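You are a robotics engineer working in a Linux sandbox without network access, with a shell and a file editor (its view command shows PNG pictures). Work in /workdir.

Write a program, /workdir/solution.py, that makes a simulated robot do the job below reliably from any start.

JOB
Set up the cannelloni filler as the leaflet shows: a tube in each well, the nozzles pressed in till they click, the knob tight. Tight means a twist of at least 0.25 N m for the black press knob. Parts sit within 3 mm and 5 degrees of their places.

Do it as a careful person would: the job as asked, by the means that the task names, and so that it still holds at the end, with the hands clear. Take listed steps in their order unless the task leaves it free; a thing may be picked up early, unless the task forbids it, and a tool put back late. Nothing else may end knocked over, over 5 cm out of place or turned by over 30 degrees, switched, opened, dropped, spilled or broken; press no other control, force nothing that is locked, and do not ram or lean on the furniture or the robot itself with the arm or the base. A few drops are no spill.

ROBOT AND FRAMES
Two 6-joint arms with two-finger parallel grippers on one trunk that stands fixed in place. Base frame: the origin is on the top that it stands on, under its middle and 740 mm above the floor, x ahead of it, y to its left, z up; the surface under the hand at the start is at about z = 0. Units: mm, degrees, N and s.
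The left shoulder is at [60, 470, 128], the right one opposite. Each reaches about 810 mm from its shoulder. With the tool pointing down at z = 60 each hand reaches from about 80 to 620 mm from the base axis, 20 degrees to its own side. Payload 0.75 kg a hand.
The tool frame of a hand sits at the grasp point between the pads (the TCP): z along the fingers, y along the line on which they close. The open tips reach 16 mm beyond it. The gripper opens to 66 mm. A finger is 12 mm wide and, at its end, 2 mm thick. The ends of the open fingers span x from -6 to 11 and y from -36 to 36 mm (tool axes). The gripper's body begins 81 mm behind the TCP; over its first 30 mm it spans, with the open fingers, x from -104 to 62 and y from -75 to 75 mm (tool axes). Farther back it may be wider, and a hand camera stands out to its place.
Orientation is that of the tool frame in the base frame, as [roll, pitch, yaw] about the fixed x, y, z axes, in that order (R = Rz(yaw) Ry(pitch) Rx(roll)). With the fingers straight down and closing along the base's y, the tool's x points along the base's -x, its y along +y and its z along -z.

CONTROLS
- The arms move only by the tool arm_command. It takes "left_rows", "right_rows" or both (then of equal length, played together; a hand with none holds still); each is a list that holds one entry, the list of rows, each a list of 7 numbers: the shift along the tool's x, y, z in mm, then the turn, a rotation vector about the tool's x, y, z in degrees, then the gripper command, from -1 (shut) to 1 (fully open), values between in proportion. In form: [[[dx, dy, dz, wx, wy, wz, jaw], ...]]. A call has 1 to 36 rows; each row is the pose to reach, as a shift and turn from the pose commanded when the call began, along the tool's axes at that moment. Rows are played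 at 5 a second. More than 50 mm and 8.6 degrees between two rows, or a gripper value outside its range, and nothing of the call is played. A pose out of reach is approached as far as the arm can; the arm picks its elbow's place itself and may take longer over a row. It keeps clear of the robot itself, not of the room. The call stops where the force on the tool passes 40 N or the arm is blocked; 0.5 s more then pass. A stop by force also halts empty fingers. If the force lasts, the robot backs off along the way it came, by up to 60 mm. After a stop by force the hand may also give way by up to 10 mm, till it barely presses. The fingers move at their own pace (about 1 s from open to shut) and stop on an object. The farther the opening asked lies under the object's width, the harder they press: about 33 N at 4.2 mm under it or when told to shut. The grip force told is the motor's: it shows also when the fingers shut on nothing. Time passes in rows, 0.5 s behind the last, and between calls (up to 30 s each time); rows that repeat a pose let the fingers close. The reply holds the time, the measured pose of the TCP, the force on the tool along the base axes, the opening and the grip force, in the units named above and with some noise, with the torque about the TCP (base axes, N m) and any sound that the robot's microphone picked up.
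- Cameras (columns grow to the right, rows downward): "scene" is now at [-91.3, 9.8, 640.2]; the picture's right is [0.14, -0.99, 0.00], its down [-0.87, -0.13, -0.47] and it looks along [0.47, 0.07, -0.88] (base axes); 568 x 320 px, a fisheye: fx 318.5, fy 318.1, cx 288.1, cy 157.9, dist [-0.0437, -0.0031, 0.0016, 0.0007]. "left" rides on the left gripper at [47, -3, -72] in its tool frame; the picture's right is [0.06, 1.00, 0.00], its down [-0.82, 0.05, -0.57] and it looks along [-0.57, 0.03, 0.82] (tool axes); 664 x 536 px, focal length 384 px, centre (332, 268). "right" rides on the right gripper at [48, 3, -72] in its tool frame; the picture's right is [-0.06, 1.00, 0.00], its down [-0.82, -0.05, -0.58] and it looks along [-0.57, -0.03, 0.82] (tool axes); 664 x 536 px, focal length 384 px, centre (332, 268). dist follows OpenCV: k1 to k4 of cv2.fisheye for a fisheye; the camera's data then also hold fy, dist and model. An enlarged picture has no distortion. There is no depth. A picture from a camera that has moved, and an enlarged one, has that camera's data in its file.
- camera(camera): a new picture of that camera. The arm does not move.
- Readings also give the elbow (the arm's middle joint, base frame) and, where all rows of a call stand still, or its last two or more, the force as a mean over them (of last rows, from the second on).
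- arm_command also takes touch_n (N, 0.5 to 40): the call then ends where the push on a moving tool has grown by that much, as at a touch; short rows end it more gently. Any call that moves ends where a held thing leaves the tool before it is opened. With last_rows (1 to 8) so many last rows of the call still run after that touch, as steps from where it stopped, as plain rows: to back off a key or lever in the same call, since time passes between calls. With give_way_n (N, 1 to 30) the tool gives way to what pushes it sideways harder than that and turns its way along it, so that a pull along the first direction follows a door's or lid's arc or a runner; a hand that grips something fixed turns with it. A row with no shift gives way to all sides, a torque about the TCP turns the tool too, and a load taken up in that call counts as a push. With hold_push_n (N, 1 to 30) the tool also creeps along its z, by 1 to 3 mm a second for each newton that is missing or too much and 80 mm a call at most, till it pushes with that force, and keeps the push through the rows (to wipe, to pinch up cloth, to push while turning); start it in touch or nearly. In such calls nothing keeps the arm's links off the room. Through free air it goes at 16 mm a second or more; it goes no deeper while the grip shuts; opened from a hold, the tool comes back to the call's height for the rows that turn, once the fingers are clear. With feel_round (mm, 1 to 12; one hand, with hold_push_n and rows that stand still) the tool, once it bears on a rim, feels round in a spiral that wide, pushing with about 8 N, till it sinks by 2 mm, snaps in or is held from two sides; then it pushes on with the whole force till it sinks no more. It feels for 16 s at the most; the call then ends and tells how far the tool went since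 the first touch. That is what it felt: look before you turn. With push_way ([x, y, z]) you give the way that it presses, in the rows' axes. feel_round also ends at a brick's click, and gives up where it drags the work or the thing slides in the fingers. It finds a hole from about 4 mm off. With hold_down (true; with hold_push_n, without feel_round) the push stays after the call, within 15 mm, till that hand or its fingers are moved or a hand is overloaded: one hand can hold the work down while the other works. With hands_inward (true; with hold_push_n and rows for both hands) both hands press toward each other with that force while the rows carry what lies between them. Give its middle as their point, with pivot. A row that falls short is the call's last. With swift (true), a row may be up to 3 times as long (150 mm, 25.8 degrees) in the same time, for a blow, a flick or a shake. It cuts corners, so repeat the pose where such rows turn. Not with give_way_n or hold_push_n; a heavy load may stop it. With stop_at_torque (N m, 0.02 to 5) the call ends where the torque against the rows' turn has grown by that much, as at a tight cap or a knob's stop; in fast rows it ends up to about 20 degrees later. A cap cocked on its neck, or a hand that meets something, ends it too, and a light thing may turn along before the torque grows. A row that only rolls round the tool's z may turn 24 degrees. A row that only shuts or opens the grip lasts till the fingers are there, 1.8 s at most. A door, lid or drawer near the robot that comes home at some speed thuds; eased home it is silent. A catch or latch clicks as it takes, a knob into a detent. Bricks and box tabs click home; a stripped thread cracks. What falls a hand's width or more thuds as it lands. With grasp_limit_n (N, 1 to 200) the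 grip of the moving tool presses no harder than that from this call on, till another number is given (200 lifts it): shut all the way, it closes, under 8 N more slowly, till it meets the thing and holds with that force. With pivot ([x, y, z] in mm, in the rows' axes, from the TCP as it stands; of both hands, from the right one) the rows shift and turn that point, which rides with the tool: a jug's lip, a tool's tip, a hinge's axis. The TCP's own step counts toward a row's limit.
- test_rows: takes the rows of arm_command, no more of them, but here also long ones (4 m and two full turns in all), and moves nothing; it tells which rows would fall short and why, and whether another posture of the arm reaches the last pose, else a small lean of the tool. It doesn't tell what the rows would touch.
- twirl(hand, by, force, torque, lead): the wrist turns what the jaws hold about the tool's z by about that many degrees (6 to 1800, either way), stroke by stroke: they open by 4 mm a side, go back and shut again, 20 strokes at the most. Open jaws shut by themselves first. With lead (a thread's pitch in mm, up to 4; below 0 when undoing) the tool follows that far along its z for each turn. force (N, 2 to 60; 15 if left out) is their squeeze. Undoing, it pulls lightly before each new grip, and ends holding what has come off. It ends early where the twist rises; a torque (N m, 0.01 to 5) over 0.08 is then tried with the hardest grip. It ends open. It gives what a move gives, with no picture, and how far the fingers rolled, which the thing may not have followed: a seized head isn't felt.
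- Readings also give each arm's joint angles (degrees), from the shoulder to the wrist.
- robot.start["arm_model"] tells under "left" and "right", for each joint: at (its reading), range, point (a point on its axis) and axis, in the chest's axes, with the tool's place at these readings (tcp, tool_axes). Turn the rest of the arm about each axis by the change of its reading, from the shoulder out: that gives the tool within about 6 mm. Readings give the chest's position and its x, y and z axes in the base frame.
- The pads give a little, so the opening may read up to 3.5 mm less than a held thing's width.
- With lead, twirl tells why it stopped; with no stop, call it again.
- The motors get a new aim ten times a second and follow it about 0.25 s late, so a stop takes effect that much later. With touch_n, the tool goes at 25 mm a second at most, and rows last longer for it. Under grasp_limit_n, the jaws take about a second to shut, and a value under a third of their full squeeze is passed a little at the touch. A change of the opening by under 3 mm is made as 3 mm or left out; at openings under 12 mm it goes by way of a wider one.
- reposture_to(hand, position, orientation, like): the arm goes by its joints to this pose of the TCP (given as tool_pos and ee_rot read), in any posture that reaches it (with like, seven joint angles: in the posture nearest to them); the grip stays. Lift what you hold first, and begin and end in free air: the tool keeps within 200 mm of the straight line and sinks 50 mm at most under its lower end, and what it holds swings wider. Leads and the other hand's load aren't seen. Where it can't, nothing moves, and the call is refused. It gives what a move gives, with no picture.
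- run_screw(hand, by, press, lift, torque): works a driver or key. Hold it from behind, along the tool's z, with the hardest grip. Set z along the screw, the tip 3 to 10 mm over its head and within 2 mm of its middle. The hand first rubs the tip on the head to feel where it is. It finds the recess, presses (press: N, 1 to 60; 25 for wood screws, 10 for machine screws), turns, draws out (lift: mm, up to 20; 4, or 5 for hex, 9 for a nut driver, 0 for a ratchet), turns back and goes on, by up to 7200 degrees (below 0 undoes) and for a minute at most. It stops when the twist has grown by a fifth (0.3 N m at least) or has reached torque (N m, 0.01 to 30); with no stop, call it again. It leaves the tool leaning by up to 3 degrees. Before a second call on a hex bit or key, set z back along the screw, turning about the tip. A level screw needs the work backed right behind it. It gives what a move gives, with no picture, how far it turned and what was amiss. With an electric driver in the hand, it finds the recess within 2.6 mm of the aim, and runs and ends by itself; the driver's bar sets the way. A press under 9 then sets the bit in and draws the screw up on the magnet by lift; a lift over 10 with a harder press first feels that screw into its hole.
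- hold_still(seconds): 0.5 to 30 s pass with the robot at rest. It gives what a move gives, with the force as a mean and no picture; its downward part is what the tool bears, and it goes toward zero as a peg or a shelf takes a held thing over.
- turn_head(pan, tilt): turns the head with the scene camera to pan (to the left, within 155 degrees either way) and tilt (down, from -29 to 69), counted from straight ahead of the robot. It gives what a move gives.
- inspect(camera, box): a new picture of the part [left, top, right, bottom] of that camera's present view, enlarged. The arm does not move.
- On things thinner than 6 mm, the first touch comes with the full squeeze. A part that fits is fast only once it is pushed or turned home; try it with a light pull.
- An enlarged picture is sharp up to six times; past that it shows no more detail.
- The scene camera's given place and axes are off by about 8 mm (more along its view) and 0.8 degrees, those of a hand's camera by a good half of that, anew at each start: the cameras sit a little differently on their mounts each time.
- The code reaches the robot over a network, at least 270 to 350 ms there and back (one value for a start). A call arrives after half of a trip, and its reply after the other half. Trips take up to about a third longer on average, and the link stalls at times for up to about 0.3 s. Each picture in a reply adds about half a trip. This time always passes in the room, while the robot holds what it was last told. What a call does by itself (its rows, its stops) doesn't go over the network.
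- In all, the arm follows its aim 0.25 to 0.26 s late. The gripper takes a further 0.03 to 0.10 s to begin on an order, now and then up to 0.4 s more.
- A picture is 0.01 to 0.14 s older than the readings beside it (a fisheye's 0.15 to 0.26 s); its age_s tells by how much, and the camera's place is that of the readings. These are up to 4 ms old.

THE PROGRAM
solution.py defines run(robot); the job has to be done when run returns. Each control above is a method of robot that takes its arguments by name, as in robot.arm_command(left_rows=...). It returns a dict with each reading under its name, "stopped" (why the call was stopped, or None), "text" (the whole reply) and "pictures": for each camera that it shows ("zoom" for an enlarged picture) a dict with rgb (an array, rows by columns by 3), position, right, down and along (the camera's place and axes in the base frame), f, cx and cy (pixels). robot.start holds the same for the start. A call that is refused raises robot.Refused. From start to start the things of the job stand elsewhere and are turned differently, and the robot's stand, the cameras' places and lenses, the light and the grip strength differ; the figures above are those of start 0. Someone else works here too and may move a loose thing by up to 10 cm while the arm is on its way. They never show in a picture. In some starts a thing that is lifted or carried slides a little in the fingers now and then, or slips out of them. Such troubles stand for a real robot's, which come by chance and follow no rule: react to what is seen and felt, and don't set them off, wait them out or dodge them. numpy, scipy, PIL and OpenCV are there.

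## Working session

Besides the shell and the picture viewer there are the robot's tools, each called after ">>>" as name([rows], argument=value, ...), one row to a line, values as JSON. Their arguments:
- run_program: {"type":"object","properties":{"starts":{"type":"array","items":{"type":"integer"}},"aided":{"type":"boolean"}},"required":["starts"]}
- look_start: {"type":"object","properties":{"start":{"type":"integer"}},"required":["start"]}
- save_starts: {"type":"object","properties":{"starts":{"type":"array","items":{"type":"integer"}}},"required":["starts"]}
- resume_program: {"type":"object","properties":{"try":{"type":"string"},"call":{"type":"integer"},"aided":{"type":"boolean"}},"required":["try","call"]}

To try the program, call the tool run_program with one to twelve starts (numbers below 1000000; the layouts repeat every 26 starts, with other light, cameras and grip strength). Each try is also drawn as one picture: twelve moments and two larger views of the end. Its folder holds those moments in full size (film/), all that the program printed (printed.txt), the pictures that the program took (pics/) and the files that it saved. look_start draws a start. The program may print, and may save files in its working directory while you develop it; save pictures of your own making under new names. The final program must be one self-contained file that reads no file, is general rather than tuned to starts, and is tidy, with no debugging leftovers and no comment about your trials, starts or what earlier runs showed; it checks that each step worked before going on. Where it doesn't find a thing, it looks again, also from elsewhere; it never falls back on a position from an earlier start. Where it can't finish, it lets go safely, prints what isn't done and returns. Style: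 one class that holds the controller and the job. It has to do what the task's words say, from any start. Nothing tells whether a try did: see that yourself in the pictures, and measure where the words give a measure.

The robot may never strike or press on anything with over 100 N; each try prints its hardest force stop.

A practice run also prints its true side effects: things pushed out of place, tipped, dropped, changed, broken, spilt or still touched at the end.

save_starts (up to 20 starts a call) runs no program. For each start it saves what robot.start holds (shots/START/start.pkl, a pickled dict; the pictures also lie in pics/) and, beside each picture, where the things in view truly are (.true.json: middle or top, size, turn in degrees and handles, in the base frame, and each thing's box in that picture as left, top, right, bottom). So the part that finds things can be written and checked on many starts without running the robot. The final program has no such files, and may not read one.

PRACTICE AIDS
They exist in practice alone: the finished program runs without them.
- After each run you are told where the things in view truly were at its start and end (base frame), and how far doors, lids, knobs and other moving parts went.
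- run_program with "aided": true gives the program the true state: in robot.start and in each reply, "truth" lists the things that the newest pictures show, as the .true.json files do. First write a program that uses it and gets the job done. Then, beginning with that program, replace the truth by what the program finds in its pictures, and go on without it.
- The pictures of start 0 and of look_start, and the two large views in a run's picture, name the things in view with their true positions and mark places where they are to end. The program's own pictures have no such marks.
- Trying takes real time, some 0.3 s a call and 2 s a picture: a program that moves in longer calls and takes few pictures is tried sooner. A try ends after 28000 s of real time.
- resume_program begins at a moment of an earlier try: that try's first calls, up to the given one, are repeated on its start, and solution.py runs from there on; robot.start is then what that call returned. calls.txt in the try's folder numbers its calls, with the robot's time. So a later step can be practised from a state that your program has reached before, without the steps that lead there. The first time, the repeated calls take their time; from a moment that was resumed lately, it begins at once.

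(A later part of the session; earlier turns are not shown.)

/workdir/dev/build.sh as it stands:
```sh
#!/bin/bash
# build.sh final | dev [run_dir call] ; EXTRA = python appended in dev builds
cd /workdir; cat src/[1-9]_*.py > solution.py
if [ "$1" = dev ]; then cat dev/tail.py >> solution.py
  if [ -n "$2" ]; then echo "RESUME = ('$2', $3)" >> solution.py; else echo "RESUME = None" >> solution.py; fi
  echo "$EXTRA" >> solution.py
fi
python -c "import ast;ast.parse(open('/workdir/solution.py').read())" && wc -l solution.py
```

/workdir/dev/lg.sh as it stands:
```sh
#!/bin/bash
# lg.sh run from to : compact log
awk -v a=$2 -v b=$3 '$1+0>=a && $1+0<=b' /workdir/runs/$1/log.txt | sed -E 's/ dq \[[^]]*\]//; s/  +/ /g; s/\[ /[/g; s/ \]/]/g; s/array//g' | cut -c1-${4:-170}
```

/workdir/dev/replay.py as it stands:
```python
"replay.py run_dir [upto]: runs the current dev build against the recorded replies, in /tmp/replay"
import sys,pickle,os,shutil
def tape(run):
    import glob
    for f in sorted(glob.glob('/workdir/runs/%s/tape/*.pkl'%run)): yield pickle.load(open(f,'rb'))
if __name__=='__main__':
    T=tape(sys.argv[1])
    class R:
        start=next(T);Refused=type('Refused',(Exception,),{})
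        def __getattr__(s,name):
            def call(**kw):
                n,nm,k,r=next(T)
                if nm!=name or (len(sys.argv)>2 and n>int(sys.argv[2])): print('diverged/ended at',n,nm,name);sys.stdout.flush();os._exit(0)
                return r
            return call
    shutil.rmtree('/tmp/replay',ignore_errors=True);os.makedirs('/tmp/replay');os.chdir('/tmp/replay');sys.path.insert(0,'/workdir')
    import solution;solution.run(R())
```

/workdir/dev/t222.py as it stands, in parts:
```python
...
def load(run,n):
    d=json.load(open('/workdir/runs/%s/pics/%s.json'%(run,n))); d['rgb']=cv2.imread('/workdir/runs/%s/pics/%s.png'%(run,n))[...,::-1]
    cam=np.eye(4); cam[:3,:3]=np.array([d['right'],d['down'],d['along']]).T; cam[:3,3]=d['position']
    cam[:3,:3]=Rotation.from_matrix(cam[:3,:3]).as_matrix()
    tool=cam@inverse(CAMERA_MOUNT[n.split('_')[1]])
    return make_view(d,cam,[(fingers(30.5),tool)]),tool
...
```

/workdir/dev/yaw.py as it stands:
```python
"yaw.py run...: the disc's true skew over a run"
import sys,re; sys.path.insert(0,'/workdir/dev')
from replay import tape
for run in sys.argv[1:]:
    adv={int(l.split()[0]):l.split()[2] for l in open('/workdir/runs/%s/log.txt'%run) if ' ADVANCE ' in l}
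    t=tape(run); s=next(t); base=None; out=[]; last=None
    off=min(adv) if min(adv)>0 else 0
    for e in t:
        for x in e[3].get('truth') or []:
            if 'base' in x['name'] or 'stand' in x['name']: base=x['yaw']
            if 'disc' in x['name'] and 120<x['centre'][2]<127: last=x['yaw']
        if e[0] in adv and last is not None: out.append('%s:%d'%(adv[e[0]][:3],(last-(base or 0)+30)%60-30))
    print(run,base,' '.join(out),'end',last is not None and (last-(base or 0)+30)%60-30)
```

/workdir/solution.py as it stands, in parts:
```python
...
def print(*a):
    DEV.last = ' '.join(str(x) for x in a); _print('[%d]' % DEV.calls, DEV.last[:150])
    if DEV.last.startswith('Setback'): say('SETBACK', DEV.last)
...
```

```bash
cd /workdir && for s in 219 222 217 223 206 220; do echo == $s real snaps $(grep -c "heard: snap" runs/065_start$s/log.txt) real pops $(grep -c "heard:.*pop" runs/065_start$s/log.txt); grep -E "FAKE|heard|PRESS|SETBACK" runs/065_start$s/log.txt | sed -E 's/TEXT arm_command None //; s/SETBACK Setback: //; s/  +/ /g' | cut -c1-36 | tr '\n' ';'; echo; done; python - <<'E'
import sys; sys.path.insert(0,'/workdir/dev')
import pickle,glob
last=None
for f in sorted(glob.glob('runs/065_start220/tape/*.pkl'))[1:]:
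    e=pickle.load(open(f,'rb'))
    for x in e[3].get('truth') or []:
        if 'block' in x['name'] and (x['centre'],x['yaw'])!=last: last=(x['centre'],x['yaw']); print(e[0],last)
E
python dev/yaw.py 065_start206; bash dev/build.sh final; cp solution.py dev/final_v3.py; python -m pyflakes solution.py 2>&1 | head; awk 'length>140' solution.py | wc -l
```

```text
== 219 real snaps 6 real pops 0
192 the disc is not where it was.;238 FAKE snap;240 FAKE pop;240 PRESS 1 False;249 heard: snap;250 PRESS 2 True;268 FAKE snap;269 PRESS 3 True;270 FAKE pop;272 the nozzle is not in its place.;293 heard: snap;294 PRESS 4 True;314 heard: snap;318 test slip after the click.;358 heard: snap;359 PRESS 6 True;393 PRESS 7 False;404 FAKE snap;407 PRESS 8 True;408 FAKE pop;410 the nozzle is not in its place.;450 heard: snap;451 PRESS 9 True;488 heard: snap;489 PRESS 10 True;
== 222 real snaps 8 real pops 2
198 FAKE snap;200 FAKE pop;200 PRESS 1 False;209 heard: snap;210 PRESS 2 True;227 FAKE snap;228 PRESS 3 True;229 FAKE pop;231 the nozzle is not in its place.;256 heard: snap;257 PRESS 4 True;275 heard: snap;279 test slip after the click.;301 heard: snap;302 test setback after the click.;338 FAKE snap;340 FAKE pop;340 PRESS 7 False;347 FAKE snap;349 PRESS 8 True;350 FAKE pop;352 the nozzle is not in its place.;379 PRESS 9 False;395 PRESS 10 False;408 heard: snap;410 heard: pop;410 PRESS 11 False;422 heard: snap;423 heard: pop;423 PRESS 12 False;432 heard: snap;435 PRESS 13 True;470 heard: snap;471 PRESS 14 True;
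== 217 real snaps 6 real pops 0
228 FAKE snap;230 FAKE pop;230 PRESS 1 False;241 heard: snap;242 PRESS 2 True;264 FAKE snap;266 PRESS 3 True;267 FAKE pop;269 the nozzle is not in its place.;289 heard: snap;290 PRESS 4 True;317 heard: snap;321 test slip after the click.;342 heard: snap;343 test setback after the click.;380 FAKE snap;382 FAKE pop;382 PRESS 7 False;389 FAKE snap;390 PRESS 8 True;391 FAKE pop;393 the nozzle is not in its place.;415 heard: snap;416 PRESS 9 True;451 heard: snap;452 PRESS 10 True;
== 223 real snaps 6 real pops 0
224 FAKE snap;226 FAKE pop;226 PRESS 1 False;245 PRESS 2 False;252 FAKE snap;255 PRESS 3 True;256 FAKE pop;258 the nozzle is not in its place.;282 heard: snap;284 PRESS 4 True;303 heard: snap;307 test slip after the click.;334 heard: snap;335 test setback after the click.;363 FAKE snap;365 FAKE pop;365 PRESS 7 False;372 FAKE snap;373 PRESS 8 True;374 FAKE pop;376 the nozzle is not in its place.;397 heard: snap;398 PRESS 9 True;418 heard: snap;420 PRESS 10 True;455 heard: snap;456 PRESS 11 True;462 the barrel is not where it was.;
== 206 real snaps 7 real pops 1
209 FAKE snap;211 FAKE pop;211 PRESS 1 False;221 heard: snap;222 PRESS 2 True;245 FAKE snap;247 PRESS 3 True;248 FAKE pop;250 the nozzle is not in its place.;272 heard: snap;273 heard: pop;273 PRESS 4 False;283 heard: snap;287 test slip after the click.;306 PRESS 6 False;314 PRESS 7 False;322 FAKE snap;326 PRESS 8 True;327 FAKE pop;329 the nozzle is not in its place.;363 PRESS 9 False;373 heard: snap;374 PRESS 10 True;397 heard: snap;398 PRESS 11 True;432 heard: snap;433 PRESS 12 True;471 heard: snap;472 PRESS 13 True;
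== 220 real snaps 6 real pops 0
237 FAKE snap;239 FAKE pop;239 PRESS 1 False;250 heard: snap;251 PRESS 2 True;270 FAKE snap;272 PRESS 3 True;273 FAKE pop;275 the nozzle is not in its place.;297 heard: snap;298 PRESS 4 True;337 heard: snap;341 test slip after the click.;379 heard: snap;380 test setback after the click.;415 FAKE snap;417 FAKE pop;417 PRESS 7 False;425 FAKE snap;427 PRESS 8 True;428 FAKE pop;430 the nozzle is not in its place.;455 heard: snap;456 PRESS 9 True;493 heard: snap;495 PRESS 10 True;
065_start206 None noz:-30 noz:-28 noz:-29 noz:-25 noz:26 noz:24 noz:26 noz:29 noz:29 noz:-30 noz:-30 bar:29 pis:-30 kno:-28 tig:-28 end -28.0
1893 solution.py
python3.13: No module named pyflakes
0
```

```bash
cd /workdir && bash dev/lg.sh 065_start222 352 438 150 | grep -v "measure_disc\|skew\|CAND\|SURVEY\|TRUTH\|_nudge/nudge l [3-4] pad \[[0-9. -]* 1[56]"; echo; bash dev/lg.sh 065_start206 256 284 150 | grep -v "measure_disc\|skew\|CAND\|SURVEY\|TRUTH"
```

```text
352 fit check nozzle share 0.95 n 54 [2.2 1. 0.7 0.1 0.3 0.]
352 SETBACK Setback: the nozzle is not in its place.
352 RECOVER Setback: the nozzle is not in its place.
353 park/cross l 24 pad [379.3 421.4 288.3] err [-0.3 -0.2 0.] F [7.1 -1.2 3.8] w 33.4 0.1
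356 ADVANCE nozzle cpu 80 wall 715
356 PLAN nozzle 0.2s ('left', ([367.4, 36. , 91.2]), 'tilt 33', 'cost 7.4', 'slot', ([50., 0., -20.]))
357 travel/cross l 13 pad [378.9 57.9 168.6] err [0.6 0.5 0.5] F [-6.7 6.6 -1.6] w 38.4 0.1
358 fit refit nozzle share 1.00 n 56 [1.6 1.2 -3.4 -2.7 -0.4 -0.1]
358 fit refit nozzle share 0.54 n 56 [1.1 1.9 14.3 -5. 6.5 -0.]
359 pick/glide l 4 pad [375.5 50.3 148.8] err [0.5 -1.1 0.7] F [7.8 -7. 0.6] w 38.4 0.0
360 pick/glide l 6 pad [367.8 37.8 126.8] err [-0.9 -0.1 0.] F [0.8 -0.7 3.3] w 38.4 0.0
361 _nudge/nudge l 3 pad [368.8 37.1 125.7] err [0.1 -0.7 -1.1] F [-6.9 6.5 -2.5] w 38.4 0.1
362 pick/set_jaws l 3 pad [368.8 37.1 125.7] err [0. 0. 0.] F [-3.9 3.6 -0.3] w 22.4 29.8
363 lift/glide l 8 pad [367.1 38.8 167.6] err [-1.6 1.7 -2.6] F [0.1 -0.8 -3.6] w 22.4 29.6
364 fit measure_grip nozzle share 0.66 n 69 [0.4 -0.1 -1.6 -0.2 0.1 -0.1]
364 fit measure_grip nozzle share 0.95 n 101 [0.3 0. -1.8 -1.5 -1.8 -1.]
365 travel/cross l 5 pad [369.2 36.5 168.5] err [0.5 -0.9 0.2] F [0.2 -0.7 3.] w 22.4 29.9
366 fit measure_grip nozzle share 0.96 n 102 [0. 0. -0.1 0. 0.1 0.]
367 put/glide l 4 pad [368.2 39.3 158.9] err [0.5 0.8 -1.1] F [8.1 -7. 0.5] w 22.4 30.1
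369 _nudge/nudge l 6 pad [368. 37.3 149.9] err [-0.1 -0.5 3.] F [-2.6 2.2 0.9] w 22.4 30.1
370 lower/glide l 6 pad [367.8 37.4 127.3] err [0.1 -1.2 1.7] F [0.8 -1.2 2.7] w 22.4 30.4
371 _push/push l 4 pad [368.1 37.4 124.5] err [0.4 -1.1 -1.1] F [1.8 0. 8.8] w 22.4 30.5
372 _push/push l 4 pad [368.5 37. 124.] err [0.8 -1.5 -1.6] F [0.9 0.4 15.] w 22.4 29.9
373 _push/push l 4 pad [369. 36.6 123.6] err [1.3 -1.9 -2.] F [0. 0.3 19.1] w 22.4 29.9
374 _push/push l 4 pad [369.1 36.4 123.5] err [1.4 -2.1 -2.1] F [-0.1 0.4 21.6] w 22.4 29.8
375 _push/push l 4 pad [369.1 36.4 123.4] err [1.4 -2.1 -2.2] F [1.7 -1.4 23.6] w 22.4 30.0
376 _push/push l 4 pad [369.2 36.4 123.2] err [1.6 -2.1 -2.4] F [-0.9 -0.2 30.1] w 22.4 30.3
377 _push/push l 4 pad [369.2 36.4 123.2] err [1.5 -2.1 -2.4] F [-1.5 1.4 31.1] w 22.4 29.9
378 _push/push l 4 pad [369.2 36.4 123.1] err [1.5 -2.1 -2.4] F [1.6 -0.9 34.] w 22.4 30.4
379 _push/push l 4 pad [368.9 36.8 124.] err [1.2 -1.7 -1.6] F [0.5 -1.2 3.9] w 22.4 30.2
379 PRESS 9 False
380 put/glide l 7 pad [367. 40. 168.4] err [-0.6 1.5 -0.7] F [0.1 -0.8 -4.4] w 22.4 30.1
381 fit measure_grip nozzle share 0.95 n 101 [0. 0. -0. 0.4 0.3 0.2]
382 put/glide l 4 pad [367.3 37.4 160.7] err [-0.2 -1.7 2.6] F [1.4 -1.2 1.8] w 22.4 29.6
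387 _nudge/nudge l 6 pad [367.6 37.2 147.4] err [-0.4 -1.3 2.3] F [-2.2 3.3 -0.6] w 22.4 29.8
388 lower/glide l 6 pad [367.7 38. 124.8] err [0.3 -1.2 1.2] F [2.4 -1.5 4.6] w 22.4 30.3
389 _push/push l 4 pad [368.5 36.8 124.3] err [1.1 -2.3 0.6] F [3. -2. 11.6] w 22.4 29.6
390 _push/push l 4 pad [368.7 36.6 123.9] err [1.3 -2.5 0.3] F [-1. 0.7 14.6] w 22.4 29.2
391 _push/push l 4 pad [368.9 36.5 123.5] err [1.5 -2.6 -0.1] F [-2.8 2.3 18.3] w 22.4 29.9
392 _push/push l 4 pad [369.1 36.3 123.4] err [1.7 -2.8 -0.2] F [-3.8 3.6 23.2] w 22.4 29.9
393 _push/push l 4 pad [369.1 36.3 123.4] err [1.6 -2.8 -0.2] F [1.4 -0.6 26.4] w 22.4 29.8
394 _push/push l 4 pad [369.3 36.2 123.2] err [1.8 -2.9 -0.4] F [3.4 -2.4 32.7] w 22.4 30.3
395 _push/push l 4 pad [368.5 37.4 124.3] err [1. -1.7 0.7] F [3.4 -4.2 5.1] w 22.4 30.0
395 PRESS 10 False
396 put/glide l 7 pad [366. 40.8 164.5] err [-1.4 1.7 -2.6] F [1. -0.1 -4.8] w 22.4 29.7
397 fit measure_grip nozzle share 0.96 n 102 [-0. 0. -0. 0.3 -0. 0.2]
398 put/glide l 4 pad [368. 38.6 160.8] err [2.7 -1.4 2.2] F [8. -7.2 1.] w 22.4 30.2
400 _nudge/nudge l 6 pad [365.4 40.2 145.] err [-0.6 0.9 -0.5] F [-1.9 2.1 1.3] w 22.4 29.8
401 lower/glide l 6 pad [365.6 40.7 126.9] err [0.3 0.6 2.9] F [1.2 -1.3 3.] w 22.4 30.2
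402 _push/push l 4 pad [367.1 39. 124.7] err [1.8 -1.1 0.6] F [0.4 0.3 9.3] w 22.4 30.2
403 _push/push l 4 pad [367.6 38.5 124.2] err [2.3 -1.6 0.2] F [-1.2 1.4 14.5] w 22.4 30.1
404 _push/push l 4 pad [368.3 37.7 124.] err [2.9 -2.3 -0.] F [-0.2 -0.5 18.3] w 22.4 30.1
405 _push/push l 4 pad [368.4 37.7 123.8] err [3. -2.3 -0.2] F [2.1 -2.2 22.] w 22.4 29.2
406 _push/push l 4 pad [368.6 37.5 123.6] err [3.2 -2.6 -0.4] F [0.7 -0.6 24.9] w 22.4 30.2
407 _push/push l 4 pad [368.7 37.3 123.5] err [3.3 -2.8 -0.5] F [4.3 -3.5 30.1] w 22.4 30.6
408 TEXT arm_command None heard: snap
408 _push/push l 4 pad [368.5 37.9 122.9] err [3.1 -2.2 -1.1] F [2. -1.9 34.1] w 22.4 30.6
409 _push/push l 4 pad [368.3 38. 123.7] err [2.9 -2.1 -0.3] F [6.7 -7.3 3.8] w 22.4 29.5
410 TEXT arm_command None heard: pop
410 _nudge/nudge l 3 pad [367.2 38.4 125.7] err [-2.7 2.5 1.9] F [-5.5 5.4 -1.6] w 22.4 30.2
410 PRESS 11 False
411 put/glide l 7 pad [363.6 40.2 164.9] err [-1.8 0.1 -2.6] F [0.8 -0.6 -4.4] w 22.4 30.9
412 fit measure_grip nozzle share 0.98 n 104 [0.1 -0. 0. 0.3 0.3 0.2]
413 put/glide l 3 pad [366. 38.6 161.1] err [-0.9 -0.8 2.6] F [-5.4 5.6 -1.1] w 22.4 30.1
416 _nudge/nudge l 5 pad [367.2 38.1 145.2] err [-0.2 -0.7 -0.3] F [-1.5 1.5 0.9] w 22.4 30.5
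417 lower/glide l 6 pad [367.6 38.8 125.6] err [0.7 -0.6 1.6] F [1.4 -1.4 2.9] w 22.4 30.1
418 _push/push l 4 pad [368.2 38. 124.5] err [1.3 -1.3 0.4] F [1.1 -1.1 9.3] w 22.4 29.7
419 _push/push l 4 pad [368.7 37.4 123.9] err [1.8 -2. -0.2] F [-1.6 1.5 14.8] w 22.4 30.1
420 _push/push l 4 pad [368.7 37.1 123.7] err [1.9 -2.2 -0.3] F [-1. 0.5 18.7] w 22.4 30.2
421 _push/push l 4 pad [368.9 36.9 123.5] err [2. -2.4 -0.5] F [0. 0.5 22.6] w 22.4 30.1
422 TEXT arm_command None heard: snap
422 _push/push l 4 pad [369.1 37.1 122.9] err [2.2 -2.2 -1.1] F [2.1 -0.9 27.8] w 22.4 30.1
423 TEXT arm_command None heard: pop
423 _push/push l 4 pad [368.6 37.4 123.7] err [1.7 -1.9 -0.4] F [-1.6 0.5 2.3] w 22.4 29.9
423 PRESS 12 False
424 put/glide l 7 pad [367. 40.3 166.] err [0.1 0.9 -1.6] F [0.9 -1.4 -4.5] w 22.4 30.0
425 fit measure_grip nozzle share 0.94 n 100 [0. 0. 0. 0. 0.7 0.]
426 put/glide l 4 pad [367.9 39.3 161.8] err [-0.3 -1.3 3.4] F [0.4 -0.5 3.3] w 22.4 29.6
429 _nudge/nudge l 6 pad [368.6 40. 147.] err [-0.1 -0.3 1.7] F [-5. 5.3 -1.8] w 22.4 30.2
430 lower/glide l 6 pad [367.1 39.1 127.3] err [-1.2 -1.4 3.4] F [2.4 -1. 6.] w 22.4 30.0
431 _push/push l 4 pad [367.7 38.2 126.5] err [-0.6 -2.3 2.7] F [0.9 0. 11.7] w 22.4 30.1
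432 TEXT arm_command None heard: snap
432 _push/push l 4 pad [368.5 37.5 125.4] err [0.2 -3. 1.6] F [0.1 0.3 17.2] w 22.4 30.4
433 _push/push l 4 pad [368. 38.9 125.8] err [-0.3 -1.7 1.9] F [-2.3 1.3 2.2] w 22.4 30.1
434 _nudge/nudge l 3 pad [368.9 36.7 126.1] err [-1.3 0.9 0.3] F [-6.9 5.7 1.] w 22.4 30.2
435 _nudge/nudge l 3 pad [369.6 35.3 126.2] err [0. -0.5 0.1] F [-6.1 6.6 1.5] w 22.4 29.9
435 PRESS 13 True
436 let_go/set_jaws l 3 pad [369.5 35.3 126.2] err [-0.1 0. -0.] F [0.4 -0.2 0.7] w 33.4 0.1
437 let_go/glide l 7 pad [375.3 62.1 160.4] err [-0.2 2.4 -3.1] F [0.8 -1.4 -4.2] w 33.4 0.1
438 fit check nozzle share 1.00 n 56 [2.1 4. -1.7 -1.2 0.1 -0.]
438 ADVANCE nozzle cpu 83 wall 917
438 PLAN nozzle 0.4s ('right', ([206.2, -299.8, 5.4]), 'tilt 90', 'cost 16.5', 'RELAY', ([140. , -20.9, 5.5]))

256 fit refit nozzle share 0.96 n 54 [0.5 0.5 -1.2 -1.2 1.9 -0.1]
256 fit refit nozzle share 0.47 n 45 [1.3 0.2 16.4 -9.1 -1.6 -0.2]
257 pick/glide l 4 pad [325.8 96.9 147.2] err [0.1 -0.6 -0.5] F [0.8 -0.1 3.3] w 38.4 0.0
258 pick/glide l 6 pad [319.8 83.8 126.2] err [0.4 -0.2 -0.2] F [1.2 -0.8 3.8] w 38.2 0.1
259 pick/set_jaws l 3 pad [319.9 83.7 125.2] err [0.1 -0.1 -1.] F [1.5 0.1 3.5] w 22.4 32.6
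260 lift/glide l 8 pad [318.4 84.5 168.3] err [-1.4 0.8 -2.7] F [0.2 -1.6 -3.7] w 22.4 33.2
261 fit measure_grip nozzle share 0.97 n 101 [0.5 -0.1 -1.7 0.5 -1.7 0.3]
262 travel/cross l 3 pad [318.8 84.5 167.6] err [-0.3 -0.4 -0.7] F [7.1 -4.1 0.3] w 22.4 32.8
263 fit measure_grip nozzle share 0.95 n 98 [0. 0. -0. 0. -0.1 0.]
264 put/glide l 3 pad [318.6 84.9 158.6] err [-0.1 -0.2 0.3] F [6.4 -5.2 0.9] w 22.4 33.5
265 _nudge/nudge l 6 pad [319.7 82.5 146.8] err [0.5 -1.9 1.6] F [-3.1 1.8 1.] w 22.4 32.6
266 lower/glide l 6 pad [319.1 84.8 125.] err [0.3 -0.2 1.3] F [1.3 -0.7 3.3] w 22.4 33.0
267 _push/push l 4 pad [319.5 84.7 123.7] err [0.7 -0.4 -0.] F [0.7 -0.1 10.2] w 22.4 32.9
268 _push/push l 4 pad [319.9 84.1 123.5] err [1.2 -1. -0.3] F [0. -0.4 16.3] w 22.4 33.3
269 _push/push l 4 pad [320. 83.9 123.4] err [1.3 -1.2 -0.4] F [0.4 -0.4 20.4] w 22.4 33.1
270 _push/push l 4 pad [320. 83.9 123.2] err [1.3 -1.1 -0.6] F [1.6 -1.1 24.7] w 22.4 33.1
271 _push/push l 4 pad [320.1 83.9 123.2] err [1.3 -1.1 -0.6] F [-0.9 1.1 26.8] w 22.4 33.3
272 TEXT arm_command None heard: snap
272 _push/push l 4 pad [319.8 83.9 122.8] err [1.1 -1.1 -1.] F [-3.1 2.3 29.7] w 22.4 32.4
273 TEXT arm_command None heard: pop
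273 _push/push l 4 pad [319.8 83.8 123.9] err [1.1 -1.2 0.1] F [0.6 0.1 5.8] w 22.4 32.7
273 PRESS 4 False
274 put/glide l 7 pad [318.1 86.3 165.1] err [-0.6 1.2 -2.2] F [0.7 -1.2 -3.8] w 22.4 32.8
275 fit measure_grip nozzle share 0.95 n 91 [-0.1 -0. 0.2 -0.5 0.6 -0.3]
276 put/glide l 3 pad [319.6 84.2 160.2] err [0.9 -1.3 1.8] F [6.6 -5.7 0.2] w 22.4 33.2
277 _nudge/nudge l 3 pad [319. 84.8 158.7] err [0.3 -0.6 0.5] F [7.1 -6.4 0.5] w 22.4 33.5
278 _nudge/nudge l 3 pad [317.9 86. 158.2] err [-0.7 0.6 -0.5] F [6.9 -5.4 0.8] w 22.4 33.5
279 _nudge/nudge l 3 pad [318.8 85.8 158.4] err [0.3 0.4 0.2] F [-2.9 2.5 -0.2] w 22.4 33.5
280 _nudge/nudge l 6 pad [319.9 84.4 146.4] err [0.6 -0.3 0.9] F [-3.4 3.5 0.7] w 22.4 33.3
281 lower/glide l 6 pad [319.3 84.1 125.2] err [0.6 -1.3 1.2] F [0.6 -0.9 3.3] w 22.4 33.0
282 _push/push l 4 pad [319.1 84.3 123.5] err [0.5 -1.1 -0.4] F [2.3 -1.1 12.] w 22.4 33.1
283 TEXT arm_command None heard: snap
283 _push/push l 4 pad [319. 84.7 123.2] err [0.4 -0.7 -0.7] F [0.8 -2.8 18.3] w 22.4 33.0
284 _push/push l 4 pad [319.1 84.8 123.3] err [0.5 -0.6 -0.6] F [-1.4 1.4 4.3] w 22.4 33.0
```

```bash
cd /workdir && cmp solution.py dev/final_v3.py && echo final && grep -cE "DEV|pickle|imwrite|truth|open\(" solution.py
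```

```text
final
0
```

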